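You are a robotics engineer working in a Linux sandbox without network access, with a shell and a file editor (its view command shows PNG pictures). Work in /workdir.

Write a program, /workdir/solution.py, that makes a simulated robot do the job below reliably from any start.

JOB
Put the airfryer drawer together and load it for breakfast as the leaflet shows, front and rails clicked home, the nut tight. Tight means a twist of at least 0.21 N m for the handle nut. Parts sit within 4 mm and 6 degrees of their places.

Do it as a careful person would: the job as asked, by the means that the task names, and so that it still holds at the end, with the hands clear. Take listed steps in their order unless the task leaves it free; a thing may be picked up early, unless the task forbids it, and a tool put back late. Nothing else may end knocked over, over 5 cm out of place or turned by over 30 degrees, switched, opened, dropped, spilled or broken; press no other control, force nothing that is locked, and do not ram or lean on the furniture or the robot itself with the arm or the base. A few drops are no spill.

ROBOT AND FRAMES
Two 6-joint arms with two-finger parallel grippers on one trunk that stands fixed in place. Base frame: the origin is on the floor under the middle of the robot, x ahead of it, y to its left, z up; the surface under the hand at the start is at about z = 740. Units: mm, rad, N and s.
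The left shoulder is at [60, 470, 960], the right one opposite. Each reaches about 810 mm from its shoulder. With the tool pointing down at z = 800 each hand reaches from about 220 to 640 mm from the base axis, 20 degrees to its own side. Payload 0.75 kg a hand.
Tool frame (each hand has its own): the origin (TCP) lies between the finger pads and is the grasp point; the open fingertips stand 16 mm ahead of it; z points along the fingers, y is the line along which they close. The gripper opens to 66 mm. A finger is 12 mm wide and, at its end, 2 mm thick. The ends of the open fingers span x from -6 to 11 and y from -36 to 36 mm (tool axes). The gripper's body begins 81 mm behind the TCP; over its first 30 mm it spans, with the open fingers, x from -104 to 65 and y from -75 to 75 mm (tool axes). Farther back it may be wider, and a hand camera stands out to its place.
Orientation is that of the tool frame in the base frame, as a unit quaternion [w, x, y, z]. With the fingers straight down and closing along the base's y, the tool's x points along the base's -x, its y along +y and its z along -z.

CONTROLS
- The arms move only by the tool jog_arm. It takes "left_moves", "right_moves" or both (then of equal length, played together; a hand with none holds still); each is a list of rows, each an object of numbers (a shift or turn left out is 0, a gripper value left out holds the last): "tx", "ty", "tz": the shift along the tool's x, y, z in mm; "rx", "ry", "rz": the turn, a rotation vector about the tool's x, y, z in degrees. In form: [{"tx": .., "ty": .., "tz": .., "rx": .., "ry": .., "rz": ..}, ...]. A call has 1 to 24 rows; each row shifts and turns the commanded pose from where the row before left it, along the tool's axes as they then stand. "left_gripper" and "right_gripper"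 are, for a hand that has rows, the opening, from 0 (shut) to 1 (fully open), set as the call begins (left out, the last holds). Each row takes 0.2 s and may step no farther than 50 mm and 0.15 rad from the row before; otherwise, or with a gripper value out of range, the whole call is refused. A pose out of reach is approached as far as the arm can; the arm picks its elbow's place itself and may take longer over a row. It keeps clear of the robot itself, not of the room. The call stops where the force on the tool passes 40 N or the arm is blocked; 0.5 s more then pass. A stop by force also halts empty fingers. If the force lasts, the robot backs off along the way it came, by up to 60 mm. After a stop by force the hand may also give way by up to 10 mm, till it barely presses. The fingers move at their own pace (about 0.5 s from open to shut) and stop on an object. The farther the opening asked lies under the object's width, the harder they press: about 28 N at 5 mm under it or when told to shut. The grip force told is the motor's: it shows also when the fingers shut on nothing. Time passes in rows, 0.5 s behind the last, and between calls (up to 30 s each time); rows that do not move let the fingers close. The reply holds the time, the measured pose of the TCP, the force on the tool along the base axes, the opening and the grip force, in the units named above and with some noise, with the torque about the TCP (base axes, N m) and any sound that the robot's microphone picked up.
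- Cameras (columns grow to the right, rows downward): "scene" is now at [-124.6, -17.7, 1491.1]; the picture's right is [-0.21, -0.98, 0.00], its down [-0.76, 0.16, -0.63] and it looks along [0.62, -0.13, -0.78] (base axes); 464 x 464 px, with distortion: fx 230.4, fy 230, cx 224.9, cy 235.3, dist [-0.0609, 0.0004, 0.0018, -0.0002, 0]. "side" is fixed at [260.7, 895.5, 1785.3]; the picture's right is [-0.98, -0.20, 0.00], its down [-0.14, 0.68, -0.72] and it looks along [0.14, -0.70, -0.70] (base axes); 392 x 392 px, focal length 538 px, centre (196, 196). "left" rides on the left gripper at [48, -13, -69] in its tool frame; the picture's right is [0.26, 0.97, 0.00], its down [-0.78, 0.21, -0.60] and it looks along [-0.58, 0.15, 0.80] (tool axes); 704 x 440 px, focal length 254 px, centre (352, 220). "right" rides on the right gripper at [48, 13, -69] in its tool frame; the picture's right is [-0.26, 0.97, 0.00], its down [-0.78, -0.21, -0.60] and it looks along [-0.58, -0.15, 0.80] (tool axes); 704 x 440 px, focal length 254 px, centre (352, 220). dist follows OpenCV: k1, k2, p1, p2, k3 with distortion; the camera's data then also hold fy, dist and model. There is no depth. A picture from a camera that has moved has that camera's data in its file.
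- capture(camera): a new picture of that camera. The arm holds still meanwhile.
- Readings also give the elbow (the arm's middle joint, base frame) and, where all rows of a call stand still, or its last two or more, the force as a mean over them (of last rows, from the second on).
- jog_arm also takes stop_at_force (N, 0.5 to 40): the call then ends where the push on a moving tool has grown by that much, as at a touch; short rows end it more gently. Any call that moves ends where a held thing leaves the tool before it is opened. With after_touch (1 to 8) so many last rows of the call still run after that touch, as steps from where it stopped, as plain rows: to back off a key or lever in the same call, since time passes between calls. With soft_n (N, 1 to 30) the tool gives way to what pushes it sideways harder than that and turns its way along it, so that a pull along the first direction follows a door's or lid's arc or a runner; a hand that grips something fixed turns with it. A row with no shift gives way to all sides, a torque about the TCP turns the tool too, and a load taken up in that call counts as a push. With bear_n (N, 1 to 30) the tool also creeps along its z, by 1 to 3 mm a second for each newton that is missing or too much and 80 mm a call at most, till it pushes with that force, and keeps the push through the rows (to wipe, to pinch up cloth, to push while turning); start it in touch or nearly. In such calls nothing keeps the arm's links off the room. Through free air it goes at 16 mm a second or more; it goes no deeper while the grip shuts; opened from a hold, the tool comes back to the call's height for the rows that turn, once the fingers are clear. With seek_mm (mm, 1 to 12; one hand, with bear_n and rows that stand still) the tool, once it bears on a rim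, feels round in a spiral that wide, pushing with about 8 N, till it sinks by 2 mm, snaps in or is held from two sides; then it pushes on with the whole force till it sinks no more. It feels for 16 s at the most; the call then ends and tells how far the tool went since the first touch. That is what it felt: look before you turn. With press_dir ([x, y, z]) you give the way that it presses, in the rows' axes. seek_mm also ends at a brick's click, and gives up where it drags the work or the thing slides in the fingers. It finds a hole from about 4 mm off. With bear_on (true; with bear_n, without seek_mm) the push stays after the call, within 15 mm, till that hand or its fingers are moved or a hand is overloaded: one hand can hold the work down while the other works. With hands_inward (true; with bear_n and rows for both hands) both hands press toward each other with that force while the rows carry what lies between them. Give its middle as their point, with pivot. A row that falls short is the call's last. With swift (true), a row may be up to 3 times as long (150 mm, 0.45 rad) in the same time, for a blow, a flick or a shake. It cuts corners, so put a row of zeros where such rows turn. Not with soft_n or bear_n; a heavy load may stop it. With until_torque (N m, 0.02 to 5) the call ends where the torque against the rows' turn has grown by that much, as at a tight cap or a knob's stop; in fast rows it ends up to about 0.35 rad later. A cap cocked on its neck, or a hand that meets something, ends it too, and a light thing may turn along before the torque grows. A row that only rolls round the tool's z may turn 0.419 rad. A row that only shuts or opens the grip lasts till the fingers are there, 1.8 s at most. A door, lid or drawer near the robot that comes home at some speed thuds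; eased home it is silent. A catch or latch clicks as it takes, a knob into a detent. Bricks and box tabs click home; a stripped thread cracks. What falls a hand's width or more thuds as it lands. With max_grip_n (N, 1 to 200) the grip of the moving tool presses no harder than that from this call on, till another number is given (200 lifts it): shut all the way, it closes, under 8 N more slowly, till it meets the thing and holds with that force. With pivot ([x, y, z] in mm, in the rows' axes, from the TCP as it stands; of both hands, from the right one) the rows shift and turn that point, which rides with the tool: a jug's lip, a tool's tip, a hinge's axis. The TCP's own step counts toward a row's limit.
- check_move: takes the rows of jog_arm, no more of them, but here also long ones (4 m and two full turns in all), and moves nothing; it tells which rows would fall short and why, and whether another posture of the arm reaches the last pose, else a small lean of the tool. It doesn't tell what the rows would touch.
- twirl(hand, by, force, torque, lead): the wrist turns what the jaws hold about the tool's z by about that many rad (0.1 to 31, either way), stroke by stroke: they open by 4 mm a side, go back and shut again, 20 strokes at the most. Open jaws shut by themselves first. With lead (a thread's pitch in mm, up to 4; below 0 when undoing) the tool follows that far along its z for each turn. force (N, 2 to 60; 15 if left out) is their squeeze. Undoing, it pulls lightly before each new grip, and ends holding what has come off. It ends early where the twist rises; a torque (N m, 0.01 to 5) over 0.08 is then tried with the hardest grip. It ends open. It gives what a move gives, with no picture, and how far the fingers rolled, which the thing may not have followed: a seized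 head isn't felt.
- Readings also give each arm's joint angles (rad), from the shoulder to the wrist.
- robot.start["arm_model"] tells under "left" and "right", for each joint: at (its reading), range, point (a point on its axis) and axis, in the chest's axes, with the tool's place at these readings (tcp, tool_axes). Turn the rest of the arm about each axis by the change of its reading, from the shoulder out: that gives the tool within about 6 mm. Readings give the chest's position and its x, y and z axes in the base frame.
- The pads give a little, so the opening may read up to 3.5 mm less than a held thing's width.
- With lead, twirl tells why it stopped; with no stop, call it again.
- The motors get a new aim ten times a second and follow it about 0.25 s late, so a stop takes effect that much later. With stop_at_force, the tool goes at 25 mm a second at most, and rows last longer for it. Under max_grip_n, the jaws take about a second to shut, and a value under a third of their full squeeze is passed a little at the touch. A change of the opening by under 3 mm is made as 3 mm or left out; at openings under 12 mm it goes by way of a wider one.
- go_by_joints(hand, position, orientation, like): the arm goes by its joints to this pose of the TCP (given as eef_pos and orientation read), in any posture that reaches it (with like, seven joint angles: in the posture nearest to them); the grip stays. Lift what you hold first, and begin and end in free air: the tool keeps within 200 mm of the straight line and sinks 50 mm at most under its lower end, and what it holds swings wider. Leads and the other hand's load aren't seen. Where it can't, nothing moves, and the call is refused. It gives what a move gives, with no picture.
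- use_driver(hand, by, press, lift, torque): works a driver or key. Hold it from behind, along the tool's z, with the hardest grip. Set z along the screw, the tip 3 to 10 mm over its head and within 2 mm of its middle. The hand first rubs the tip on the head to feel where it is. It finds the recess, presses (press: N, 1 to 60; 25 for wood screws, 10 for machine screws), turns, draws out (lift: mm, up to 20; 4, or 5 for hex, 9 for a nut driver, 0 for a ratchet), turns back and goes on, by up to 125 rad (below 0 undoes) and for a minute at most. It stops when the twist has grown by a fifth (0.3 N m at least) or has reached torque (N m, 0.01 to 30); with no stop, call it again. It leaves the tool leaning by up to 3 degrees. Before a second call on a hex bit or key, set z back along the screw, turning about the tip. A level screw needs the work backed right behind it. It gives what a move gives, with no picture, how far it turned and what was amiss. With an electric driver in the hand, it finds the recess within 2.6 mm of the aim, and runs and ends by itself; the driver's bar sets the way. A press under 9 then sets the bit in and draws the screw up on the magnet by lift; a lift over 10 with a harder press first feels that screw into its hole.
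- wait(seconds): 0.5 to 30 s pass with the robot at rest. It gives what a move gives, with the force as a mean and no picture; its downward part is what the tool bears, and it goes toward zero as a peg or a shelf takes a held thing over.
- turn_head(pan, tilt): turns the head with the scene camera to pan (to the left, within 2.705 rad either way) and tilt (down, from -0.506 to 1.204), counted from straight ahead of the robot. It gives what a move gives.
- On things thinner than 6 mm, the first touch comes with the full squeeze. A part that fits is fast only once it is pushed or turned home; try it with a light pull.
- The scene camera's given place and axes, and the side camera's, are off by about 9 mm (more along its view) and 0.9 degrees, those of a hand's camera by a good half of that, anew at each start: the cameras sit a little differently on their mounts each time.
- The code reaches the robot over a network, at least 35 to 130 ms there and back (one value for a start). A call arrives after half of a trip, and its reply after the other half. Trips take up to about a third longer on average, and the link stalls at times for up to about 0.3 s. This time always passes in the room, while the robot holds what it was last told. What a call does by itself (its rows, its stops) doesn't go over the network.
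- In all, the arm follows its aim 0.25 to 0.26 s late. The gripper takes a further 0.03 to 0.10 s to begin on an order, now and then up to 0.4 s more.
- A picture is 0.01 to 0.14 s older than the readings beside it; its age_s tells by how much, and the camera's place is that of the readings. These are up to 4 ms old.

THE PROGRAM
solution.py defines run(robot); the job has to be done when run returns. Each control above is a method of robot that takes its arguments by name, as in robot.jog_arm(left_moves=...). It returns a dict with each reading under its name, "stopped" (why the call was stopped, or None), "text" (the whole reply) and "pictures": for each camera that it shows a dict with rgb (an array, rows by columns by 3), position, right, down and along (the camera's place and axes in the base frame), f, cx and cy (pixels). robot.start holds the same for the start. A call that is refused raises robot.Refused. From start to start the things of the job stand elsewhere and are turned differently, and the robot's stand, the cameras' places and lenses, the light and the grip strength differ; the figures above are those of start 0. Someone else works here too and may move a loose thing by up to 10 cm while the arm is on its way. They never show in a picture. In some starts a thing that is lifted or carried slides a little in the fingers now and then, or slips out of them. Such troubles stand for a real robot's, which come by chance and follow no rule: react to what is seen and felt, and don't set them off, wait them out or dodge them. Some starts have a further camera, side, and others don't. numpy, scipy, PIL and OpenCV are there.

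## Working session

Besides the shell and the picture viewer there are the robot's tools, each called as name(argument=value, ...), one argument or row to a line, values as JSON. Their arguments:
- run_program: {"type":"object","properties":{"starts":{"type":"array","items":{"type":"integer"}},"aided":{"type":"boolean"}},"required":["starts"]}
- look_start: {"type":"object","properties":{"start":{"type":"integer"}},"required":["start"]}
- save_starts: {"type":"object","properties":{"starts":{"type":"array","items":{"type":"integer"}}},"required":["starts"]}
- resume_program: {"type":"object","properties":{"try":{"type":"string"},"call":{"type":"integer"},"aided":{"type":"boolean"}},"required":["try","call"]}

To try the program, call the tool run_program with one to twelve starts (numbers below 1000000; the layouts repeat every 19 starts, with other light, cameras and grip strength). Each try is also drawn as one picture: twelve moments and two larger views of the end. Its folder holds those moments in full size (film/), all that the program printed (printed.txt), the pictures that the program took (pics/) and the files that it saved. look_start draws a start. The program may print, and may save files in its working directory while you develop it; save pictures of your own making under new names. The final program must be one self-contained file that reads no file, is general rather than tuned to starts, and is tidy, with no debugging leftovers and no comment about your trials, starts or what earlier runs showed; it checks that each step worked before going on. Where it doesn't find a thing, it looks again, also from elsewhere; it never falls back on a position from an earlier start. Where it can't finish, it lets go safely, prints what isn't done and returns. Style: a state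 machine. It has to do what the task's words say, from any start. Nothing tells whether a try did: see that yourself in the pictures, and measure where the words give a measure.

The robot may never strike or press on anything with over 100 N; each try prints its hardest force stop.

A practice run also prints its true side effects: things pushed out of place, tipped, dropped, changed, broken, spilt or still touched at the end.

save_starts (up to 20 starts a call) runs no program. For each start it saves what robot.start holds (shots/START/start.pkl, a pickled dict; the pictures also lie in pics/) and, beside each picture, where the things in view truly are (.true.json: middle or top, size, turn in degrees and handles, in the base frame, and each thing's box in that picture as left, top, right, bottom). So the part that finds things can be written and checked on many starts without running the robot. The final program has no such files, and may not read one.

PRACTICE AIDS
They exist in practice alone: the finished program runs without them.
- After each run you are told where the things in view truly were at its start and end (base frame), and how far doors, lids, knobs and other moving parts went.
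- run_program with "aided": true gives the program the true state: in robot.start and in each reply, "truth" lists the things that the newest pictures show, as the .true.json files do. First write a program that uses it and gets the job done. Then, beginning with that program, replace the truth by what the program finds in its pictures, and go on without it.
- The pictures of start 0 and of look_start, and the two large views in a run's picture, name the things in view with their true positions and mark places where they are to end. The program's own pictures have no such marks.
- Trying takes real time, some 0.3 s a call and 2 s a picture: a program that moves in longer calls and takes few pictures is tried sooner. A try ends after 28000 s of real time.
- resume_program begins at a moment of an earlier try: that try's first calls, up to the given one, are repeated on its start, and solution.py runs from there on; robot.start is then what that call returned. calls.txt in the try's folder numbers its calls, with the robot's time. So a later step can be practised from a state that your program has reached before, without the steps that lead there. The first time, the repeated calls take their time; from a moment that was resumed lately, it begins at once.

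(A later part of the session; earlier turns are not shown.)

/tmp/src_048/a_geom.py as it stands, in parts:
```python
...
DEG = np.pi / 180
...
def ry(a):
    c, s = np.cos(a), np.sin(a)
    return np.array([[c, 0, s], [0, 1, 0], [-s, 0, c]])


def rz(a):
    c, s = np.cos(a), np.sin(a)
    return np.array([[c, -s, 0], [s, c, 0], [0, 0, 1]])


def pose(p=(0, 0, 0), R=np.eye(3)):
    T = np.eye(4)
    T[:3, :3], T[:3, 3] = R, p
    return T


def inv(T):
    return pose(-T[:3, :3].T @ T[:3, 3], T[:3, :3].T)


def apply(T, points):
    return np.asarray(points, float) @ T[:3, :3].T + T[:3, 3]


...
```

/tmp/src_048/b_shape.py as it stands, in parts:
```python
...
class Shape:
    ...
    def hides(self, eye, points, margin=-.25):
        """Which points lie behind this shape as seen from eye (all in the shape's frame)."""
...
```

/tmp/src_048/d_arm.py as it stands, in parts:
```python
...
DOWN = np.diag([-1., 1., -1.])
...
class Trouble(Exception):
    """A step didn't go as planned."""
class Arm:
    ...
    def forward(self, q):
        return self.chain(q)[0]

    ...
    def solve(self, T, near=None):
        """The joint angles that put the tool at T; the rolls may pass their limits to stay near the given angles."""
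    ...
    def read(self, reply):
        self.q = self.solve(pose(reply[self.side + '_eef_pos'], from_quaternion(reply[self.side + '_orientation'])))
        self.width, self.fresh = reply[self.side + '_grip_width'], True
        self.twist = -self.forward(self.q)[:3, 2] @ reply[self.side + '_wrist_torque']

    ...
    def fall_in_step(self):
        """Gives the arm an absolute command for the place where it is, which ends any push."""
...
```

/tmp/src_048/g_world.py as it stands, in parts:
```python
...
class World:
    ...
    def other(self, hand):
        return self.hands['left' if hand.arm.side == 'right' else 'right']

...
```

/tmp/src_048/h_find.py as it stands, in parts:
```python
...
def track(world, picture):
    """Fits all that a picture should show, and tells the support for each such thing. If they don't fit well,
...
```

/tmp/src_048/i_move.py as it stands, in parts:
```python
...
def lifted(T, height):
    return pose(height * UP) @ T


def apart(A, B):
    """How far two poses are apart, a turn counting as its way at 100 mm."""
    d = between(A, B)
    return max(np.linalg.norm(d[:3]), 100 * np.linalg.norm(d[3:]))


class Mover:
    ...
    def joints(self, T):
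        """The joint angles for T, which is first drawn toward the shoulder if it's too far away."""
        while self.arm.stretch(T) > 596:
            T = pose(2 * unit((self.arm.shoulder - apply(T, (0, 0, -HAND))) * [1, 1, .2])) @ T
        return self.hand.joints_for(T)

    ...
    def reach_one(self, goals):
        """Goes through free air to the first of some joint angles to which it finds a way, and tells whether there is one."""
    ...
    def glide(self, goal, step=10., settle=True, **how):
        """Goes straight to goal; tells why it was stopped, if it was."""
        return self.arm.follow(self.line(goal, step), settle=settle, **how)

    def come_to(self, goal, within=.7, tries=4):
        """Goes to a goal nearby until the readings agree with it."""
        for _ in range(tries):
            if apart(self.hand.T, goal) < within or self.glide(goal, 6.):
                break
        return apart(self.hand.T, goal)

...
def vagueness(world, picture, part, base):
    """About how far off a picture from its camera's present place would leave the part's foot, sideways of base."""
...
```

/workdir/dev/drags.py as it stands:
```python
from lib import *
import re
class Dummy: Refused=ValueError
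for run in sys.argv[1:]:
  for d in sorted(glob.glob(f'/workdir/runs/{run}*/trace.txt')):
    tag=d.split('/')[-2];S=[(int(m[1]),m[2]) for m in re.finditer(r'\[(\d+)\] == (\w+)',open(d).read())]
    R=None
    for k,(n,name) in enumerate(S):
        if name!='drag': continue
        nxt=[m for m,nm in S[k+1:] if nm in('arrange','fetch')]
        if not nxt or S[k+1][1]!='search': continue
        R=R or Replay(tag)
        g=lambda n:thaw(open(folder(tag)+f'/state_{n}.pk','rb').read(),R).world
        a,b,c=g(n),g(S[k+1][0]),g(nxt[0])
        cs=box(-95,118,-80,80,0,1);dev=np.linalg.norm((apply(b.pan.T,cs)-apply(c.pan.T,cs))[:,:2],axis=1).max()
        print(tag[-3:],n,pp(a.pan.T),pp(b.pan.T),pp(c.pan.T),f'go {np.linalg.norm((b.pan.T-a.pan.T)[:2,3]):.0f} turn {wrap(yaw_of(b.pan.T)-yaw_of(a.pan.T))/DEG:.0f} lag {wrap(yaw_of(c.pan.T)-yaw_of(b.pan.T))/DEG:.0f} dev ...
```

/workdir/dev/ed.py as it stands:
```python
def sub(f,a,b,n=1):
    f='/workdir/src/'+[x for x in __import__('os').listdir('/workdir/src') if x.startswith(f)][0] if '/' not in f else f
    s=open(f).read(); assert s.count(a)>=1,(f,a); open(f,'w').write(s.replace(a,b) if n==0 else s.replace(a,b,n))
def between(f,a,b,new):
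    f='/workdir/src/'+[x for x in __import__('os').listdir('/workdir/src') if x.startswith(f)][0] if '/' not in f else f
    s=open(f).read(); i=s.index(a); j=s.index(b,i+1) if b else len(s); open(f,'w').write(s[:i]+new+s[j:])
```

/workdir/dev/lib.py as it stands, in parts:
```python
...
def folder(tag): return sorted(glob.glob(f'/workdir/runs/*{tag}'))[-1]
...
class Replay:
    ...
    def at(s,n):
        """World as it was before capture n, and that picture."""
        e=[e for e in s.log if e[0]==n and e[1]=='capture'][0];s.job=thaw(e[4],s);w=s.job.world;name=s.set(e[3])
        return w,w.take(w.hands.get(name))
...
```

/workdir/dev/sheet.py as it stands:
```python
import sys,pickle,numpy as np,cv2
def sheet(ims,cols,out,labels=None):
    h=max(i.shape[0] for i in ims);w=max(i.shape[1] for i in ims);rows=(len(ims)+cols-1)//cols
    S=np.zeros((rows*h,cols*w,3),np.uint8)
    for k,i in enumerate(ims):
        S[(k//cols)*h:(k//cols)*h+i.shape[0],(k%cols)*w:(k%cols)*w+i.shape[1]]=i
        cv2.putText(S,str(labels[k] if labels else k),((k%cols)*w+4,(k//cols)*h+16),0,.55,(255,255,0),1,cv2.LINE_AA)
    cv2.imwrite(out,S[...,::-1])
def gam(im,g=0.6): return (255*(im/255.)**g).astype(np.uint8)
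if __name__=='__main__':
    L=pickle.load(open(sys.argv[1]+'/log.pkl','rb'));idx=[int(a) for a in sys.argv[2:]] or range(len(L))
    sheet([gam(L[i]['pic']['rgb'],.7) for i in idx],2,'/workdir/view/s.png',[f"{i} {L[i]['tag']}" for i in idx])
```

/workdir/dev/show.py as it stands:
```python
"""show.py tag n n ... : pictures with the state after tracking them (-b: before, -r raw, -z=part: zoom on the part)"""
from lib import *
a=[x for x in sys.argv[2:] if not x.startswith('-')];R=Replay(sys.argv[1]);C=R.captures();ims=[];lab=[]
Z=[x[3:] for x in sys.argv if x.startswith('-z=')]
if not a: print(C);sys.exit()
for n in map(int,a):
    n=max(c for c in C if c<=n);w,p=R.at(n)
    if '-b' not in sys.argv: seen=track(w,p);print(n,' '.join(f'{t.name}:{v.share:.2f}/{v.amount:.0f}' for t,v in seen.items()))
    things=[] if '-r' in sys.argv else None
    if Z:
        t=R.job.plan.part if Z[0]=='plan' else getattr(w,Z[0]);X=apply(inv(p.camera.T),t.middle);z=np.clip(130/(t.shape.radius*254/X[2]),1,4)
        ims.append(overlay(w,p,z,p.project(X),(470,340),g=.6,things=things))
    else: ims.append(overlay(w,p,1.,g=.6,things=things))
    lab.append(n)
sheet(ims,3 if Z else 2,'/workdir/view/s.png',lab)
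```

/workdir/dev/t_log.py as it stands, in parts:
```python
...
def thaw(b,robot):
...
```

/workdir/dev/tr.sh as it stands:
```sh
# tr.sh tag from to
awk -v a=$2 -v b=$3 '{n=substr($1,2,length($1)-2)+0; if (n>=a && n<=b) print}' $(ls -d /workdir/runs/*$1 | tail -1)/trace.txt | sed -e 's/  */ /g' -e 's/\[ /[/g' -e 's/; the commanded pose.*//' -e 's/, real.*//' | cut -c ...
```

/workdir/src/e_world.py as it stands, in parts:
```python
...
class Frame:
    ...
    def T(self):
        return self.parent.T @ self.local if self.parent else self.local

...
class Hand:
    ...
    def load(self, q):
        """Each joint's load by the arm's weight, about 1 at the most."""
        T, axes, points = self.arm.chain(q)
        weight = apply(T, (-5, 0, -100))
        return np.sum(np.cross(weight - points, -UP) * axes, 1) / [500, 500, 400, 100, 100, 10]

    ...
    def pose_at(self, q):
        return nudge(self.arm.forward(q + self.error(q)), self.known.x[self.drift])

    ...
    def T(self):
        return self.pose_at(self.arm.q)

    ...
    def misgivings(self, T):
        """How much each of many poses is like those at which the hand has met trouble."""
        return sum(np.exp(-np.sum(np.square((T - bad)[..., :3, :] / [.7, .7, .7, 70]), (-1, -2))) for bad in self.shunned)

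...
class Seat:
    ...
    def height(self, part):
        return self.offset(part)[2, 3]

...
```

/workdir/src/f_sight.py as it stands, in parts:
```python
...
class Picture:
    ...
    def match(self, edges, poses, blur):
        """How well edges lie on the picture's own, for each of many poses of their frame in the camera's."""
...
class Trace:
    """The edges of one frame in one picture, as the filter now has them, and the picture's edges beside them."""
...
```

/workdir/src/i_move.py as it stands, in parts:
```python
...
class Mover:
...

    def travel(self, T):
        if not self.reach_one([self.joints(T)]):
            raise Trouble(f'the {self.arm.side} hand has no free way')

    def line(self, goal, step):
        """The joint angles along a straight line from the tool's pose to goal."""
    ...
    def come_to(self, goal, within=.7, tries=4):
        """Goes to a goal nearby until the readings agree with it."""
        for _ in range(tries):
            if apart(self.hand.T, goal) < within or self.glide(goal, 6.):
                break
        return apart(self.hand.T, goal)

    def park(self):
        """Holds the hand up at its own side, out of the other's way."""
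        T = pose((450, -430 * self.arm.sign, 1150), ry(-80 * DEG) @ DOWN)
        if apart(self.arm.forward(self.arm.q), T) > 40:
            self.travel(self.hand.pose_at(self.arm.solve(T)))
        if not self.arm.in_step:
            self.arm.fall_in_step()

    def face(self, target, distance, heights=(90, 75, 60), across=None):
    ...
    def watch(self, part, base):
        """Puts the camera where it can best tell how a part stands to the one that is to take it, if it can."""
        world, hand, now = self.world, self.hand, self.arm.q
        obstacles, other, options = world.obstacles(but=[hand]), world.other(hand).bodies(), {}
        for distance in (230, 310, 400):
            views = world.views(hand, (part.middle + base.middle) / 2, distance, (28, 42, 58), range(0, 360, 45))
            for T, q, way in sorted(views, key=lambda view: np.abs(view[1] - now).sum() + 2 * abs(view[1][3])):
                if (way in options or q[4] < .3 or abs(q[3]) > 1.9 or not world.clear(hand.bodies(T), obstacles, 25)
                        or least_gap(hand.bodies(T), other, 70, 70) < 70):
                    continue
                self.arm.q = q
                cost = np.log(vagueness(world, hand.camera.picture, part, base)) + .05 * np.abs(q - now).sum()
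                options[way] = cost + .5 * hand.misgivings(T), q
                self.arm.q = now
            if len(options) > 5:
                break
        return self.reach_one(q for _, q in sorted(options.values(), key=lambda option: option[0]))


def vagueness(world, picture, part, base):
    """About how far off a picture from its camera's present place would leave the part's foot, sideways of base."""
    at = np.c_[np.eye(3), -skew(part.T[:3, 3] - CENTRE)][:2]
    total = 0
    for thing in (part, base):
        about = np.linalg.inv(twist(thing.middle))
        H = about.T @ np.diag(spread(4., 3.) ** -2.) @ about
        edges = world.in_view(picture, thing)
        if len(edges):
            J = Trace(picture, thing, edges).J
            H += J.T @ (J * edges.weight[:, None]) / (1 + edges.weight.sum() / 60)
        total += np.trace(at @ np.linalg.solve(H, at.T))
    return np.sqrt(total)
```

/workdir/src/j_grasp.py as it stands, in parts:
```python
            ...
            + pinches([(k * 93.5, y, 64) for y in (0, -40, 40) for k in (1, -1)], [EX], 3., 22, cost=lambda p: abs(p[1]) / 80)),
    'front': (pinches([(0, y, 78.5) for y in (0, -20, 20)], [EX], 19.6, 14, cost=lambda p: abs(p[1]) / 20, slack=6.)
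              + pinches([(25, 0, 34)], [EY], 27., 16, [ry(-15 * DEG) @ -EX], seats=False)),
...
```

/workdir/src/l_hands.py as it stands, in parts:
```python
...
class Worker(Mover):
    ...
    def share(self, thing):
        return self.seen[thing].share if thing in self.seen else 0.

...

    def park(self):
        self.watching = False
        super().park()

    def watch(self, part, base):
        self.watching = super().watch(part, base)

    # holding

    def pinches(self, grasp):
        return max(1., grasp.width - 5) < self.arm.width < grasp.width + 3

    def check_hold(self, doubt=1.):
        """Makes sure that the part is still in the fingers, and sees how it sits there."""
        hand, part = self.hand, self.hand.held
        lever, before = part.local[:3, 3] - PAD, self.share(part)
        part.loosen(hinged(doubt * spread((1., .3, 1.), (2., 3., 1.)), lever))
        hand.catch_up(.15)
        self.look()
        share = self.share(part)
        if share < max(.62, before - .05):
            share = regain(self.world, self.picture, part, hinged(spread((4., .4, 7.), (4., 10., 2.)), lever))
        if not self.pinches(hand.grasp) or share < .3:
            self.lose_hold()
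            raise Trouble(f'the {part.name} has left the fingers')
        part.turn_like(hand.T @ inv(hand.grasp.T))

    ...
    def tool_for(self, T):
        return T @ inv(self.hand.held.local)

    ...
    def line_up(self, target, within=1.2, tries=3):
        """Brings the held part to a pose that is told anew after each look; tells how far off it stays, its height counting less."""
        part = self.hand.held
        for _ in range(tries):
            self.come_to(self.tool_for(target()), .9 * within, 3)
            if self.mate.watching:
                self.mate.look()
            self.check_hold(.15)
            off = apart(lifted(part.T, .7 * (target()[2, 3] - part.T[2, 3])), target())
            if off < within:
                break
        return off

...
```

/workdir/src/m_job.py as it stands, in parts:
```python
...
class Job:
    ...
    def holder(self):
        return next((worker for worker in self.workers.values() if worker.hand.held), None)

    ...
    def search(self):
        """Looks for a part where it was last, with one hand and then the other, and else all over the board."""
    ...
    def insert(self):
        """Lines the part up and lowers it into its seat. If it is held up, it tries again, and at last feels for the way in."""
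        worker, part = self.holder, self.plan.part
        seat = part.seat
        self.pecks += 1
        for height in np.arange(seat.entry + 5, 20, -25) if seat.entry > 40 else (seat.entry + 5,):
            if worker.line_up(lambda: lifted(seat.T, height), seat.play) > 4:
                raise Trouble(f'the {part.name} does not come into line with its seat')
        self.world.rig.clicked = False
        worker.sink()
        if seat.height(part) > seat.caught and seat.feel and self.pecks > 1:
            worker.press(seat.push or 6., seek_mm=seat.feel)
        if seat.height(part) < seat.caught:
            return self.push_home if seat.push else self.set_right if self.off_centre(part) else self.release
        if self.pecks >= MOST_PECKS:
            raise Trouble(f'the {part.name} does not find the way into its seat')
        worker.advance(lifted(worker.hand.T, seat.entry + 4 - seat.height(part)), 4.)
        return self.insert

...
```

```bash
cd /workdir/dev; export OMP_NUM_THREADS=1 OPENBLAS_NUM_THREADS=1 PYTHONPATH=.:$PYTHONPATH; grep -n -A8 "def misgivings" ../src/e_world.py; sh tr.sh 053_start430 140 178 190; cat > tmp.py <<'E'
from lib import *
for e in load('053_start430'):
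    if 146<=e[0]<=180:
      r=e[3]
      if e[1]!='capture':
        if 'right_moves' in e[2] or e[2].get('hand')=='right': print(e[0],e[1],{k:(v if not k.endswith('moves') else len(v)) for k,v in e[2].items() if k not in('position','orientation','like')},np.array(r['right_eef_pos']),r['right_grip_width'],np.array(r['right_wrist_force']),r.get('heard'))
      else: print(e[0],[(t['centre'],t['yaw'],t['tilt']) for t in r.get('truth',[]) if t['name'] in('drawer front','fryer pan')])
E
python3 tmp.py
```

```text
149:    def misgivings(self, T):
150-        """How much each of many poses is like those at which the hand has met trouble."""
151-        return sum(np.exp(-np.sum(np.square((T - bad)[..., :3, :] / [.7, .7, .7, 70]), (-1, -2))) for bad in self.shunned)
152-
153-    def bodies(self, T=None, width=None):
154-        """The shapes of the hand and their poses."""
155-        T, width = self.T if T is None else T, self.arm.width if width is None else width
156-        return hand_bodies(T, width) + [(FOREARM_SHAPE, self.arm.forearm(T))]
157-
[140] look r front:0.76/66 handle:0.79/36 
[142] look r front:0.76/84 handle:0.80/31 
[147] closed 19.3 [0.5 0. -0.5] rot[0. 0.2 -0. ]
[149] look r front:0.77/83 grip [-1.2 -0.5 0.2] rot[-3.2 0.3 -0. ] w19.3
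[149] == fit_in front (324 s
[152] look r front:0.74/92 rail:0.80/38 seat [16.9 4.6 52.1] rot[0.2 -0.6 0.8] grip [-1.2 -0.6 -0.2] rot[-3.4 0.4 -0.1] w19.3
[154] look l board:0.84/43 pan:0.65/52 front:0.67/102 mould:0.80/26 mould:0.77/28 rail:0.78/27 seat [21.2 3.4 54.5] rot[0.8 -2.2 0.4]
[155] look r front:0.75/93 rail:0.80/39 seat [25.5 1.5 58.7] rot[0.5 -0.8 0.6] grip [-1.1 -0.5 -0.4] rot[-3.3 0.3 -0.1] w19.3
[155] == insert (337 s
[159] look l board:0.83/45 pan:0.62/35 front:0.58/96 mould:0.80/26 mould:0.77/28 rail:0.78/27 seat [5. -4.6 40. ] rot[-0.7 -0.4 0.2]
[160] look r front:0.74/92 rail:0.81/32 seat [4.6 -3.3 39.9] rot[0.2 -0.2 0.4] grip [-0.9 -0.5 -0.3] rot[-3.4 -0.5 -0.1] w19.3
[164] look l board:0.82/45 pan:0.63/35 front:0.57/95 mould:0.80/26 mould:0.77/28 rail:0.77/27 seat [2.1 -5.3 37.9] rot[-1.1 -0.3 -0. ]
[165] look r front:0.67/92 rail:0.82/28 seat [0.7 -0.1 16.2] rot[-0.4 -0. -0.2] grip [-0.8 -0.5 -0.1] rot[-3.7 0.3 0.1] w19.3
[169] look l board:0.84/45 front:0.70/86 mould:0.80/26 mould:0.77/28 rail:0.78/28 seat [-2.7 7.1 15.3] rot[1.6 -0.5 0. ]
[170] look r front:0.77/85 rail:0.82/27 seat [-0.9 5.9 14.9] rot[0.9 -0.9 0. ] grip [-1.2 0.1 0.5] rot[1.2 1.1 0.4] w19.3
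[170] !! insert: the front does not come into line with its seat
[170] == recover (358 s
[171] look r front:0.77/85 rail:0.81/27 seat [-0.7 5.7 14.4] rot[0.6 -0.9 0.2] grip [-1.3 0.1 0.4] rot[1.3 1.3 0.6] w19.3
[173] look r pan:0.28/25 front:0.74/86 rail:0.82/25 seat [-7.2 18.5 23. ] rot[2.8 -2.1 -0.4] grip [-1.4 0.2 0.3] rot[2. 1.9 0.7] w19.5
[173] == search pan (362 s
[174] jog_arm: stopped in row 8 (right hand): the force on the tool passed its limit at 40 N (the readings are from after the 
[174] !! search: the right hand was stopped on its way: stopped in row 8 (right hand): the force on the tool passed its limit at 40 N (the readings are from after the stop)
[174] == recover (365 s
[175] look r pan:0.18/42 front:0.78/84 seat [-13.2 29.3 60.1] rot[6.2 -3.5 -1.9] grip [-1.4 0.3 0.2] rot[2.8 1.9 0.5] w19.5
[177] look r board:0.52/29 pan:0.29/38 front:0.77/81 plate:0.78/29 seat [-21.4 30.5 82.2] rot[6.5 -3.1 -2.4] grip [-1.4 0.4 0.1] rot[2.9 1.9 0.4] w19.5
[177] == search pan (369 s
[177] == survey (369 s
[178] jog_arm: stopped in row 3 (right hand): the force on the tool passed its limit at 40 N (the readings are from after the 
[178] !! survey: the right hand was stopped on its way: stopped in row 3 (right hand): the force on the tool passed its limit at 40 N (the readings are from after the stop)
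[178] == recover (371 s
146 jog_arm {'right_moves': 4} [ 501.4 -187.8  836.9] 33.8 [2.8 2.1 0. ] None
147 jog_arm {'right_moves': 1, 'right_gripper': 0.0, 'max_grip_n': 200.0} [ 501.4 -187.7  837. ] 19.3 [ 2.9  2.3 -0.6] None
148 jog_arm {'right_moves': 9} [ 498.5 -188.9  862.7] 19.3 [-3.  -1.9 -3.9] None
149 [([382.0, 3.0, 789.0], 169.0, 0), ([501.0, -198.0, 816.0], -90.0, 1)]
150 jog_arm {'right_moves': 24} [269.1  19.7 974.3] 19.3 [ -5.9 -15.3  -5.7] None
151 jog_arm {'right_moves': 7} [269.2  19.2 890. ] 19.3 [ -7.2 -14.8  -4. ] None
152 [([382.0, 3.0, 789.0], 169.0, 0), ([250.0, 25.0, 843.0], 169.0, 1)]
154 [([382.0, 3.0, 789.0], 169.0, 0), ([251.0, 25.0, 844.0], 169.0, 0)]
155 [([382.0, 3.0, 789.0], 169.0, 0), ([251.0, 25.0, 844.0], 169.0, 0)]
156 jog_arm {'right_moves': 10} [289.5  19.5 872.5] 19.3 [-6.5 -8.3  3.8] None
157 jog_arm {'right_moves': 6} [290.3  19.4 872.6] 19.3 [-2.5  2.8  8.5] None
158 jog_arm {'right_moves': 5} [290.7  19.4 872.6] 19.3 [-3.7 -0.9 12.8] None
159 [([382.0, 3.0, 789.0], 169.0, 0), ([272.0, 25.0, 826.0], 169.0, 0)]
160 [([382.0, 3.0, 789.0], 169.0, 0), ([272.0, 25.0, 826.0], 169.0, 0)]
161 jog_arm {'right_moves': 5} [291.3  19.4 872.6] 19.3 [-7.1 -5.2 15.2] None
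162 jog_arm {'right_moves': 5} [291.9  19.4 872.5] 19.3 [-2.8  0.8 21.6] None
163 jog_arm {'right_moves': 5} [293.4  18.9 872. ] 19.3 [-8.4 -7.8 19.6] None
164 [([383.0, 3.0, 789.0], 169.0, 0), ([276.0, 23.0, 817.0], 169.0, 2)]
165 [([383.0, 2.0, 789.0], 169.0, 0), ([276.0, 22.0, 804.0], 169.0, 2)]
166 jog_arm {'right_moves': 6} [292.5  15.7 848. ] 19.3 [-0.4  8.   5.4] None
167 jog_arm {'right_moves': 6} [295.   11.5 848.6] 19.3 [-3.9 -1.   0.7] None
168 jog_arm {'right_moves': 6} [297.2   9.7 848.3] 19.3 [-0.9  5.6 -1.5] None
169 [([389.0, -6.0, 789.0], 169.0, 0), ([281.0, 15.0, 802.0], 169.0, 2)]
170 [([389.0, -6.0, 789.0], 169.0, 0), ([281.0, 15.0, 802.0], 169.0, 2)]
171 [([389.0, -6.0, 789.0], 169.0, 0), ([281.0, 15.0, 802.0], 169.0, 2)]
172 jog_arm {'right_moves': 9} [302.2  -1.1 856.9] 19.5 [-3.2 -5.8 -9.8] None
173 [([393.0, -20.0, 794.0], 169.0, 2), ([285.0, 2.0, 811.0], 169.0, 2)]
174 jog_arm {'right_moves': 24} [305.7  -8.2 894. ] 19.5 [ -7.1 -14.7  -8.5] None
175 [([394.0, -34.0, 828.0], 167.0, 5), ([287.0, -7.0, 848.0], 167.0, 5)]
176 jog_arm {'right_moves': 9} [312.   -9.8 915.8] 19.5 [  8.6  17.2 -14.3] None
177 [([400.0, -37.0, 851.0], 166.0, 5), ([293.0, -9.0, 870.0], 166.0, 6)]
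178 jog_arm {'right_moves': 24} [320.5 -16.7 904.6] 19.7 [-11.  -19.9 -10.6] None
179 [([401.0, -44.0, 839.0], 164.0, 6), ([295.0, -13.0, 858.0], 165.0, 6)]
180 jog_arm {'right_moves': 9} [314.4  -7.7 946. ] 19.7 [ 6.6 13.6 -9.3] None
```

```bash
cd /workdir/dev; export OMP_NUM_THREADS=1 OPENBLAS_NUM_THREADS=1 PYTHONPATH=.:$PYTHONPATH; python3 show.py 053_start430 154 155 159 169; sed -n 72,119p ../src/g_world.py
```

```text
154 board:0.83/44 pan:0.65/52 front:0.58/101 nut:0.80/8 teal mould:0.79/26 teal mould:0.79/23 orange mould:0.77/28 spit:0.78/10 spit:0.73/9 spit:0.76/10 spit:0.64/10 handle:0.74/6 rail:0.64/17 rail:0.77/28
155 pan:0.34/17 front:0.75/93 teal mould:0.65/17 teal mould:0.78/22 orange mould:0.82/17 rail:0.79/40
159 board:0.83/45 pan:0.62/35 front:0.58/96 nut:0.79/8 teal mould:0.80/26 teal mould:0.80/23 orange mould:0.77/28 spit:0.78/10 spit:0.71/9 spit:0.76/10 spit:0.72/15 handle:0.83/11 rail:0.60/19 rail:0.78/27
169 board:0.84/45 pan:0.33/19 front:0.70/86 nut:0.79/8 teal mould:0.80/26 teal mould:0.80/23 orange mould:0.77/28 spit:0.77/10 spit:0.71/9 spit:0.77/10 spit:0.67/15 handle:0.84/9 rail:0.61/8 rail:0.78/28
        return self.room(bodies, obstacles, need, need) >= need

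    # pictures

    def take(self, hand=None):
        """A picture from a hand's camera, or from the head's."""
        name = hand.arm.side if hand else 'scene'
        data = self.rig.call('capture', camera=name)['pictures'][name]
        C = pose(data['position'], square_up(np.c_[data['right'], data['down'], data['along']]))
        if hand:
            hand.see(C)
        elif self.scene_camera is None:
            self.scene_camera = Camera(self.known, C, spread(9., .8))
        for each in self.hands.values():
            each.catch_up()
        camera = hand.camera if hand else self.scene_camera
        camera.picture = Picture(data, camera)
        return camera.picture

    def in_view(self, picture, thing):
        """The edges of a thing that a picture should show."""
        C, T = picture.camera.T, thing.T
        edges = edges_of(thing.shape, apply(inv(T), C[:3, 3]), picture.focal[0])
        X = apply(inv(C) @ T, edges.point)
        edges = edges.pick((X[:, 2] > 25) & picture.within(picture.project(X)))
        blinds = [(other.shape, other.T, -.25) for other in self.things if other is not thing]
        for hand in self.hands.values():
            blinds += [(shape, B, 1.) for shape, B in hand.bodies()[:2 if picture.camera is hand.camera else 4]]
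        for shape, B, margin in blinds:
            if len(edges):
                edges = edges.pick(~shape.hides(apply(inv(B), C[:3, 3]), apply(inv(B) @ T, edges.point), margin))
        return edges.thinned(260) if len(edges) else edges

    def views(self, hand, target, distance, heights=(90, 75, 60), rolls=range(0, 360, 20)):
        """Poses of the tool from which its camera has target clear of the fingers, with their joint angles."""
        aim = unit(hand.camera.local[:3, :3] @ AIM_PIXEL)
        side = unit(np.cross(aim, UP))
        for height in heights:
            for bearing in range(0, 360, 30) if height < 90 else (0,):
                out = rz(bearing * DEG) @ ry(-height * DEG)[:, 0]
                level = rz(bearing * DEG)[:, 1]
                R0 = np.c_[-out, level, np.cross(-out, level)] @ np.c_[aim, side, np.cross(aim, side)].T
                for roll in rolls:
                    R = rot(out * roll * DEG) @ R0
                    T = pose(target + out * distance - R @ hand.camera.local[:3, 3], R)
                    q = hand.joints_for(T)
                    if hand.arm.reaches(T, q, 8):
                        yield T, q, (height, bearing)
```

View /workdir/view/s.png

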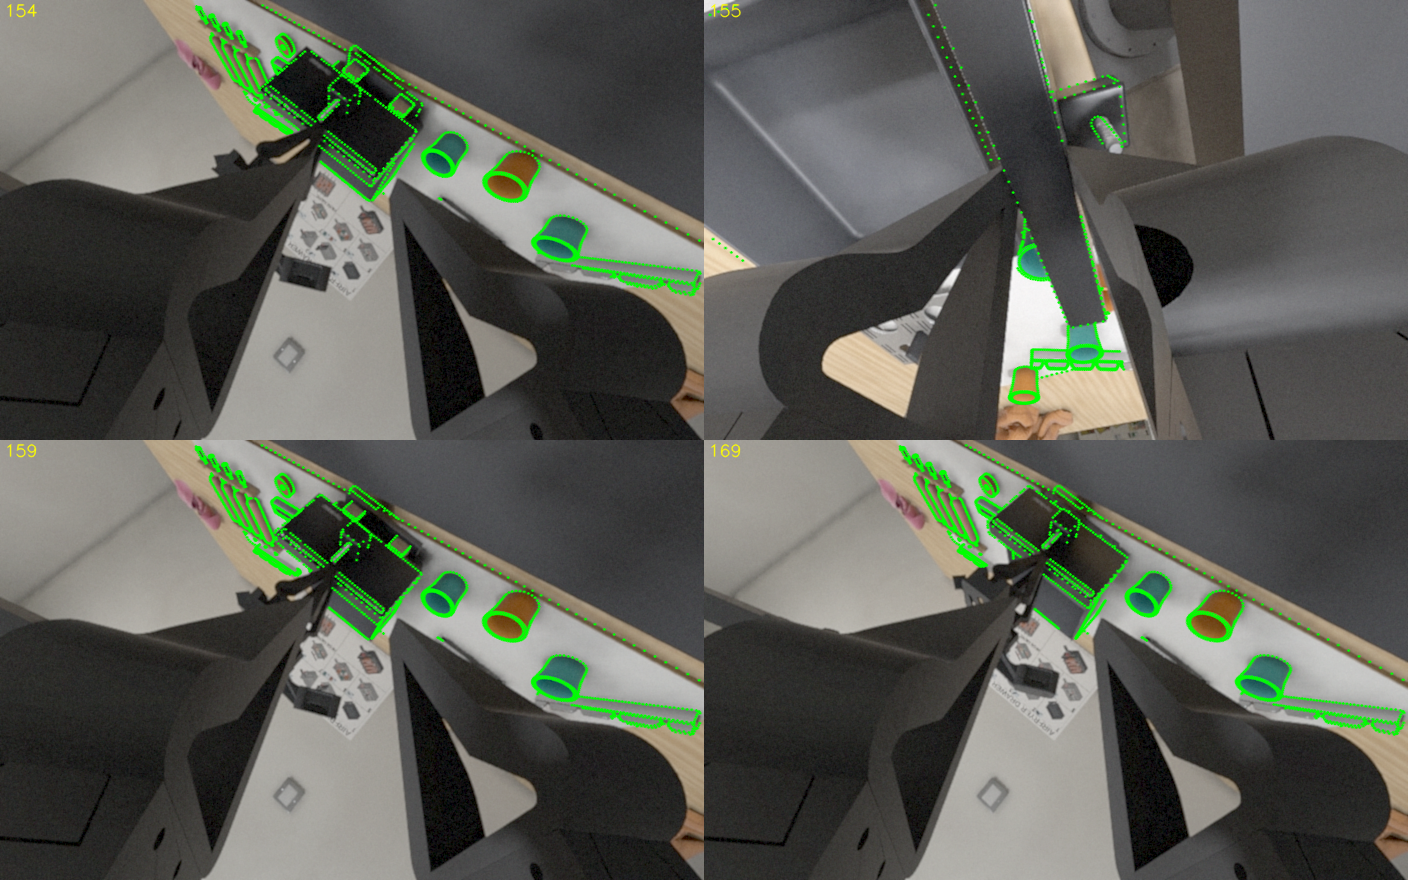

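```bash
cd /workdir/dev; export OMP_NUM_THREADS=1 OPENBLAS_NUM_THREADS=1 PYTHONPATH=.:$PYTHONPATH; cat > views.py <<'E'
"""views.py runs : the watcher's place for the front, and the error of the estimate at the first insert"""
from lib import *
import re
rows=[]
for run in sys.argv[1:]:
  for d in sorted(glob.glob(f'/workdir/runs/{run}*/trace.txt')):
    tag=d.split('/')[-2];T=open(d).read().split('\n');R=Replay(tag)
    for k,l in enumerate(T):
        if '== fit_in front' not in l: continue
        nx=[(j,m) for j in range(k+1,min(k+8,len(T))) for m in [re.match(r'\[(\d+)\] == (\w+)',T[j])] if m]
        if not nx or nx[0][1][2]!='insert': continue
        n=int(nx[0][1][1]);job=thaw(open(folder(tag)+f'/state_{n}.pk','rb').read(),R);w=job.world;m=job.holder.mate
        tr=[e[3]['truth'] for e in R.log if e[0]==n][0];g=lambda s:[t for t in tr if t['name']==s]
        if not g('fryer pan') or not g('drawer front'): continue
        p,f=g('fryer pan')[0],g('drawer front')[0];true=rz(p['yaw']*DEG).T@(np.array(f['centre'])-p['centre'])-[109.8,0,11]
        est=apply(inv(w.pan.T)@w.front.T,w.front.shape.centre)-apply(inv(w.pan.T)@w.front.seat.T,w.front.shape.centre)
        c=apply(inv(w.pan.T),m.hand.camera.T[:3,3])-[107,0,60]
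        rows.append((abs(np.degrees(np.arctan2(c[1],c[0]))),tag[1:3]+tag[-3:],np.degrees(np.arcsin(c[2]/np.linalg.norm(c))),np.linalg.norm(c),m.watching,m.share(w.front),m.share(w.pan),est-true,m.hand.T[0,3]))
for r in sorted(rows,key=lambda r:r[0]): print(f'{r[1]} b{r[0]:.0f} e{r[2]:.0f} d{r[3]:.0f} x{r[8]:.0f} {"" if r[4] else "NOT "}f{r[5]:.2f} p{r[6]:.2f}',np.round(r[7]).astype(int))
E
python3 views.py 049 050 052 053
```

```text
53426 b2 e32 d373 x98 f0.70 p0.78 [0 0 2]
50415 b4 e33 d363 x167 f0.72 p0.67 [ 2 -3  7]
52414 b21 e31 d358 x159 f0.73 p0.77 [3 0 0]
53430 b22 e35 d374 x112 f0.67 p0.65 [ 2 -2 15]
49319 b22 e31 d361 x157 f0.65 p0.67 [0 1 1]
49322 b25 e32 d359 x115 f0.72 p0.79 [0 1 1]
50410 b26 e32 d371 x151 f0.68 p0.70 [-1  0  1]
53423 b34 e31 d367 x145 f0.71 p0.69 [ 1 -1  1]
52418 b68 e29 d294 x163 f0.80 p0.76 [ 0  0 -2]
53436 b103 e29 d312 x372 f0.76 p0.80 [-2 -1  2]
50407 b122 e28 d335 x467 f0.72 p0.80 [-1 -1 -1]
53434 b132 e38 d253 x369 f0.70 p0.72 [1 1 1]
52417 b135 e40 d336 x438 f0.64 p0.78 [-1 -1  0]
52419 b140 e38 d263 x495 f0.85 p0.75 [-1 -1  1]
49328 b143 e38 d263 x429 f0.69 p0.82 [ 0 -1 -4]
53425 b143 e39 d261 x501 f0.82 p0.83 [ 0  1 -2]
52416 b144 e38 d260 x485 f0.76 p0.80 [ 2 -2  2]
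53428 b145 e38 d262 x438 f0.85 p0.78 [ 1  0 -1]
52411 b147 e36 d258 x407 f0.68 p0.77 [-1  2  3]
52411 b148 e38 d264 x396 f0.60 p0.63 [-1  5  8]
49314 b148 e22 d272 x318 f0.81 p0.72 [-3  0  2]
50406 b151 e37 d264 x460 f0.83 p0.83 [1 1 1]
52419 b151 e49 d341 x338 f0.82 p0.75 [ 3 -1  8]
50408 b151 e37 d270 x475 f0.80 p0.81 [-1  0  3]
52413 b151 e38 d267 x444 f0.85 p0.79 [ 3  1 -2]
49313 b152 e36 d265 x470 f0.80 p0.84 [0 1 4]
50400 b152 e53 d339 x443 f0.77 p0.80 [1 1 1]
49326 b153 e53 d337 x345 f0.80 p0.72 [ 2  2 -2]
53429 b153 e52 d340 x341 f0.74 p0.81 [ 1 -5  0]
53424 b153 e52 d340 x436 f0.79 p0.73 [ 0 -1  0]
52420 b154 e50 d341 x357 f0.78 p0.78 [-3  0  8]
49318 b155 e54 d339 x455 f0.84 p0.84 [2 2 0]
50409 b156 e53 d339 x402 f0.84 p0.84 [-1 -1  3]
53432 b156 e53 d339 x367 f0.80 p0.79 [1 1 1]
50401 b156 e53 d337 x436 f0.85 p0.82 [ 0  0 -1]
49321 b156 e38 d271 x462 f0.67 p0.74 [1 0 2]
50403 b156 e36 d265 x424 f0.84 p0.80 [0 0 0]
49316 b157 e38 d264 x444 f0.64 p0.83 [0 1 0]
49324 b157 e52 d340 x374 f0.80 p0.83 [3 2 4]
52400 b159 e37 d272 x360 f0.85 p0.77 [-1  2  0]
52412 b164 e53 d338 x433 f0.83 p0.81 [ 1 -3 -4]
53431 b165 e37 d271 x434 f0.85 p0.81 [ 0  1 -1]
49317 b168 e52 d341 x422 f0.80 p0.82 [0 0 0]
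50402 b173 e49 d348 x380 f0.84 p0.77 [-11  -2   5]
52421 b175 e50 d340 x387 f0.84 p0.80 [1 6 3]
50405 b176 e53 d337 x378 f0.83 p0.82 [ 3 -1 -2]
53427 b177 e50 d265 x432 f0.84 p0.79 [ 0 -1  5]
49325 b178 e51 d334 x393 f0.82 p0.81 [0 0 2]
50403 b179 e51 d338 x370 f0.85 p0.81 [-1  0  2]
52422 b180 e50 d344 x343 f0.85 p0.81 [2 1 1]
```

```bash
cd /workdir/dev; export OMP_NUM_THREADS=1 OPENBLAS_NUM_THREADS=1 PYTHONPATH=.:$PYTHONPATH; cp -r ../src /tmp/src_053; cat > e1.py <<'E'
from ed import *
sub('j_','(0, y, 78.5) for y','(0, y, 78) for y')
sub('i_','''    """About how far off a picture from its camera's present place would leave the part's foot, sideways of base."""''',
'''    """About how far off a picture from its camera's present place would leave the part's foot, sideways of base.
    A dark outline hardly shows before either of them."""''')
sub('i_','''    total = 0
    for thing in (part, base):''','''    total, eye = 0, picture.camera.T[:3, 3]
    for thing in (part, base):''')
sub('i_','''            J = Trace(picture, thing, edges).J
            H += J.T @ (J * edges.weight[:, None]) / (1 + edges.weight.sum() / 60)
''','''            beyond = eye + 3 * (apply(thing.T, edges.point) - eye)
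            backed_by = [one.shape.hides(apply(inv(one.T), eye), apply(inv(one.T), beyond), -1.) for one in (part, base)]
            J, weight = Trace(picture, thing, edges).J, edges.weight * np.where((edges.tone < 0) & np.any(backed_by, 0), .1, 1)
            H += J.T @ (J * weight[:, None]) / (1 + weight.sum() / 60)
''')
sub('i_','''    def travel(self, T):
        if not self.reach_one([self.joints(T)]):
            raise Trouble(f'the {self.arm.side} hand has no free way')

''','')
sub('i_','''        """Goes to a goal nearby until the readings agree with it."""
        for _ in range(tries):
            if apart(self.hand.T, goal) < within or self.glide(goal, 6.):
                break
        return apart(self.hand.T, goal)

    def park(self):
        """Holds the hand up at its own side, out of the other's way."""
        T = pose((450, -430 * self.arm.sign, 1150), ry(-80 * DEG) @ DOWN)
        if apart(self.arm.forward(self.arm.q), T) > 40:
            self.travel(self.hand.pose_at(self.arm.solve(T)))
        if not self.arm.in_step:
            self.arm.fall_in_step()
''','''        """Goes to a goal nearby until the readings agree with it, and tells whether it came near. If not, it pushes no longer."""
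        bias = self.arm.bias.copy()
        for _ in range(tries):
            if apart(self.hand.T, goal) < within or self.glide(goal, 6.):
                break
        if apart(self.hand.T, goal) < 5:
            return True
        self.arm.bias = bias
        self.arm.fall_in_step()
        return False

    def go_aside(self):
        """Holds the hand up at its own side, out of the other's way, and tells whether it got there."""
        T = pose((450, -430 * self.arm.sign, 1150), ry(-80 * DEG) @ DOWN)
        there = apart(self.arm.forward(self.arm.q), T) < 40 or self.reach_one([self.arm.solve(T)])
        if not self.arm.in_step:
            self.arm.fall_in_step()
        return there
''')
sub('l_','''    def park(self):
        self.watching = False
        super().park()

    def watch(self, part, base):
        self.watching = super().watch(part, base)
''','''    def watch(self, part, base):
        self.watching = super().watch(part, base)

    # going about

    def go_aside(self):
        self.watching = False
        return super().go_aside()

    def park(self):
        """Goes aside; if the other hand is in the way, that goes first."""
        if not (self.go_aside() or (self.mate.go_aside() and self.go_aside())):
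            raise Trouble(f'the {self.arm.side} hand has no free way aside')

    def travel(self, T):
        """Goes through free air to a pose, by way of its place at the side if need be."""
        if not self.reach_one([self.joints(T)]):
            self.park()
            if not self.reach_one([self.joints(T)]):
                self.hand.shunned.append(T)
                raise Trouble(f'the {self.arm.side} hand has no free way')
''')
sub('l_','''            self.come_to(self.tool_for(target()), .9 * within, 3)
            if self.mate.watching:''','''            free = self.come_to(self.tool_for(target()), .9 * within, 3)
            if self.mate.watching:''')
sub('l_','''            if off < within:
                break
        return off''','''            if off < within or not free:
                break
        return off if free else np.inf''')
E
python3 e1.py; grep -n "come_to(" ../src/*.py | cut -c1-150; cat > tmp.py <<'E'
from lib import *
import re
for tag in '053_start426 050_start415 052_start414 053_start430 049_start319 049_start322 050_start410 053_start423 052_start411 053_start436 052_start416'.split():
    T=open(folder(tag)+'/trace.txt').read();n=int(re.search(r'\[(\d+)\] == fit_in front.*\n\[(\d+)\]',T)[2]);R=Replay(tag);w,p=R.at(n);track(w,p);job=R.job;m=job.holder.mate
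    m.hand.camera.picture=m.picture
    def reach(goals):
        for q in list(goals)[:3]:
            m.arm.q=q;c=apply(inv(w.pan.T),m.hand.camera.T[:3,3])-[107,0,60]
            print(f' b{np.degrees(np.arctan2(c[1],c[0])):.0f} e{np.degrees(np.arcsin(c[2]/np.linalg.norm(c))):.0f} x{m.hand.T[0,3]:.0f} v{vagueness(w,m.picture,w.front,w.pan):.2f}',end=';')
    m.reach_one=reach;print(tag,end='');m.watch(w.front,w.pan);print()
E
python3 tmp.py
```

```text
../src/i_move.py:88:    def come_to(self, goal, within=.7, tries=4):
../src/l_hands.py:116:        self.come_to(backed(part.T @ grasp.take, 20), 1.)
../src/l_hands.py:118:        self.come_to(part.T @ grasp.take, 1.2, 2)
../src/l_hands.py:192:            free = self.come_to(self.tool_for(target()), .9 * within, 3)
../src/l_hands.py:312:        self.come_to(backed(poking(front.T, poke)[0], 12), 1.)
../src/l_hands.py:329:        self.come_to(self.nut_grip(way), 1.)
../src/l_hands.py:363:        self.come_to(turn() @ handle.T @ grasp.T, 1.)
../src/l_hands.py:371:            self.come_to(turn() @ self.hand.T, .8, 2)
../src/m_job.py:369:        worker.come_to(backed(worker.nut_grip(way), 25), 1.)
053_start426 b-3 e33 x106 v2.39; b-37 e32 x118 v2.74; b-133 e26 x471 v2.36;
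050_start415 b3 e35 x166 v2.37; b-32 e34 x121 v2.46; b3 e51 x169 v2.75;
052_start414 b-18 e32 x149 v2.40; b-86 e31 x389 v2.40; b16 e32 x111 v2.57;
053_start430 b-90 e30 x366 v1.94; b-22 e35 x114 v2.45; b-119 e27 x428 v2.31;
049_start319 b-20 e33 x153 v2.40; b-117 e28 x467 v2.06; b14 e32 x111 v2.47;
049_start322 b-147 e39 x485 v1.95; b-23 e32 x107 v2.37; b11 e32 x69 v2.52;
050_start410 b-28 e32 x159 v2.44; b-94 e29 x380 v2.12; b7 e32 x117 v2.40;
053_start423 b-32 e32 x144 v2.38; b-130 e55 x452 v2.33; b-129 e40 x470 v2.20;
052_start411 b-147 e35 x394 v1.17; b-148 e51 x415 v1.27; b-170 e50 x420 v1.37;
053_start436 b-103 e28 x373 v1.97; b-158 e24 x450 v2.07; b-132 e39 x442 v2.17;
052_start416 b145 e37 x484 v1.47; b-167 e24 x398 v1.83; b169 e24 x426 v2.61;
```

```bash
cd /workdir/dev; export OMP_NUM_THREADS=1 OPENBLAS_NUM_THREADS=1 PYTHONPATH=.:$PYTHONPATH; cat > e1.py <<'E'
from ed import *
sub('i_','options[way] = cost + .5 * hand.misgivings(T), q','options[way] = cost + .5 * hand.misgivings(T) + .5 * (T[0, 3] < 230), q')
sub('i_','''"""Puts the camera where it can best tell how a part stands to the one that is to take it, if it can."""''','''"""Puts the camera where it can best tell how a part stands to the one that is to take it, if it can.
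        Over the trunk the hand is easily shut in by the other."""''')
E
python3 e1.py; cat > tmp2.py <<'E'
from lib import *
import re
for tag in '053_start423 053_start424 053_start431 053_start436'.split():
    T=open(folder(tag)+'/trace.txt').read();R=Replay(tag);out=[]
    for m in re.finditer(r'== fit_in (\w+).*\n\[(\d+)\].*\n.*vagueness (\S+)',T):
        w,p=R.at(int(m[2]));track(w,p);part=R.job.plan.part
        out.append(f'{m[1][:3]} {m[3]}>{vagueness(w,p,part,part.seat.base):.2f}/{part.seat.play+.1:.1f}')
    print(tag[-3:],*out)
E
python3 tmp2.py
```

```text
423 han 4.31>4.32/1.3 nut 1.12>1.12/1.3 pla 7.48>7.48/2.1 tea 0.34>0.37/1.3 tea 0.54>0.55/1.3 ora 0.92>0.92/1.3 ora 0.54>0.56/1.3 rai 8.23>8.23/1.3 rai 8.89>8.89/1.3 spi 2.93>2.93/1.3 spi 4.90>4.90/1.3 spi 5.05>5.05/1.3 spi 4.83>4.91/1.3
424 han 4.11>4.12/1.3 nut 0.62>0.62/1.3 pla 7.36>7.36/2.1 tea 0.54>0.55/1.3 tea 0.42>0.45/1.3 ora 0.40>0.43/1.3 ora 1.15>1.15/1.3 rai 8.84>8.84/1.3 rai 8.90>8.90/1.3 spi 5.06>5.06/1.3 spi 5.30>5.30/1.3
431 han 5.13>5.15/1.3 nut 2.44>2.44/1.3 pla 7.51>7.51/2.1 tea 0.55>0.57/1.3 tea 0.36>0.38/1.3 ora 0.48>0.49/1.3 ora 0.57>0.57/1.3 rai 6.59>6.59/1.3 rai 8.53>8.53/1.3 spi 5.39>5.39/1.3 spi 6.97>6.97/1.3 spi 7.31>7.31/1.3 spi 5.72>5.72/1.3
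436 han 1.10>1.19/1.3 nut 1.70>1.70/1.3 pla 7.38>7.38/2.1 tea 0.45>0.50/1.3 tea 0.72>0.72/1.3 ora 0.96>0.96/1.3 ora 0.77>0.77/1.3 rai 8.92>8.92/1.3 rai 8.95>8.95/1.3 spi 2.23>2.23/1.3 spi 7.03>7.03/1.3 spi 5.31>5.31/1.3 spi 4.14>4.24/1.3
```

```bash
cd /workdir/dev; export OMP_NUM_THREADS=1 OPENBLAS_NUM_THREADS=1 PYTHONPATH=.:$PYTHONPATH; cat > e1.py <<'E'
from ed import *
sub('m_','''            if worker.line_up(lambda: lifted(seat.T, height), seat.play) > 4:
''','''            if worker.line_up(lambda: lifted(seat.T, height), seat.play) > 4 and seat.height(part) > seat.caught:
''')
E
python3 e1.py; grep -E "==|!!|jog_arm: stop" ../runs/053_start429/trace.txt | awk -F'[][]' '$2>330 && $2<600' | cut -c1-130 | grep -v "== recover\|== insert\|== release\|== check"; python3 drags.py 053_start429; grep -n "Seat(" ../src/*.py | cut -c1-220
```

```text
[340] == set_down handle (605 s, real 758, cpu 118)
[348] == fetch handle cost 15.1 left lean 0 at [32.  0.  9.] to [378.8 273.9] (615 s, real 769, cpu 121)
[358] == set_down handle (632 s, real 780, cpu 123)
[366] == fetch handle cost 17.1 left lean 0 at [32.  0.  9.] to [370.5 261. ] (642 s, real 790, cpu 127)
[380] == set_down handle (665 s, real 803, cpu 129)
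[389] == fetch handle cost 19.1 left lean 0 at [32.  0.  9.] to [372.5 257.1] (676 s, real 814, cpu 132)
[403] == set_down handle (699 s, real 826, cpu 134)
[411] !! decide: there is no way to put the handle in
[411] == arrange  (708 s, real 839, cpu 141)
[411] == drag  (708 s, real 842, cpu 143)
[422]    jog_arm: stopped in row 4 (right hand): the force on the tool passed its limit at 49 N (the readings are from after the 
[423]    jog_arm: stopped in row 6 (right hand): the force on the tool passed its limit at 48 N (the readings are from after the 
[423] !! drag: the right hand was stopped: stopped in row 6 (right hand): the force on the tool passed its limit at 48 N (the read
[424] == arrange  (749 s, real 864, cpu 144)
[424] == drag  (749 s, real 867, cpu 147)
[431]    jog_arm: stopped in row 5 (right hand): the force on the tool passed its limit at 40 N (the readings are from after the 
[432]    jog_arm: stopped in row 8 (right hand): the force on the tool passed its limit at 48 N (the readings are from after the 
[432] !! drag: the right hand was stopped: stopped in row 8 (right hand): the force on the tool passed its limit at 48 N (the read
[433] == arrange  (770 s, real 880, cpu 149)
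[433] == drag  (770 s, real 884, cpu 152)
[465] == search pan (816 s, real 920, cpu 157)
[471] == arrange  (831 s, real 927, cpu 158)
[471] == drag  (831 s, real 930, cpu 161)
[478]    jog_arm: stopped in row 6 (right hand): the force on the tool passed its limit at 40 N (the readings are from after the 
[479]    jog_arm: stopped in row 8 (right hand): the force on the tool passed its limit at 46 N (the readings are from after the 
[479] !! drag: the right hand was stopped: stopped in row 8 (right hand): the force on the tool passed its limit at 46 N (the read
[480] == arrange  (856 s, real 946, cpu 164)
[480] == drag  (856 s, real 949, cpu 166)
[512] == search pan (904 s, real 981, cpu 170)
[515] == arrange  (909 s, real 985, cpu 171)
[515] == fetch handle cost 0.5 left lean 10 at [32.  0.  9.] final (909 s, real 989, cpu 175)
[527] == fit_in handle (933 s, real 1001, cpu 176)
[551] == fetch nut cost 0.5 right lean 10 at [ 0.  0. 10.] final (966 s, real 1025, cpu 179)
[565] == fit_in nut (997 s, real 1038, cpu 180)
[584] == reach_nut  (1021 s, real 1057, cpu 182)
429 101 (567,-47,72) (568,-47,72) (568,-47,72) go 0 turn 0 lag 0 dev 0
429 145 (568,-47,72) (451,-29,-4) (447,-28,-4) go 119 turn -76 lag 0 dev 5
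429 198 (447,-28,-4) (425,-3,-64) (428,-8,-65) go 33 turn -60 lag -1 dev 7
429 433 (429,-5,-64) (413,-24,-149) (416,-15,-147) go 25 turn -85 lag 2 dev 13
429 480 (415,-15,-147) (441,7,168) (436,8,167) go 35 turn -45 lag -1 dev 7
../src/g_world.py:18:        self.front.seat = Seat(self.pan, (107.5, 0, 10), 25.4, 18., push=16., feel=4., aside=12.)
../src/g_world.py:19:        self.handle.seat = Seat(self.front, (26.4, 0, 45), 30., 4.5, feel=5., aside=10., over=10.)
../src/g_world.py:20:        self.nut.seat = Seat(self.front, (26.4, 0, 69), 6.5, 3.7, feel=6., aside=10., over=10.)
../src/g_world.py:21:        self.plate.seat = Seat(self.pan, (0, 0, 3.6), 68., 6., play=2.)
../src/g_world.py:23:            mould.seat = Seat(self.plate, (x, y, 0), 15., 6.)
../src/g_world.py:25:            rail.seat = Seat(self.pan, (0, y, 65.6), 17.4, 8., push=19., feel=3.)
../src/g_world.py:27:            spit.seat = Seat(self.pan, (x, -.5, 83.3), 10., 4.5)
```

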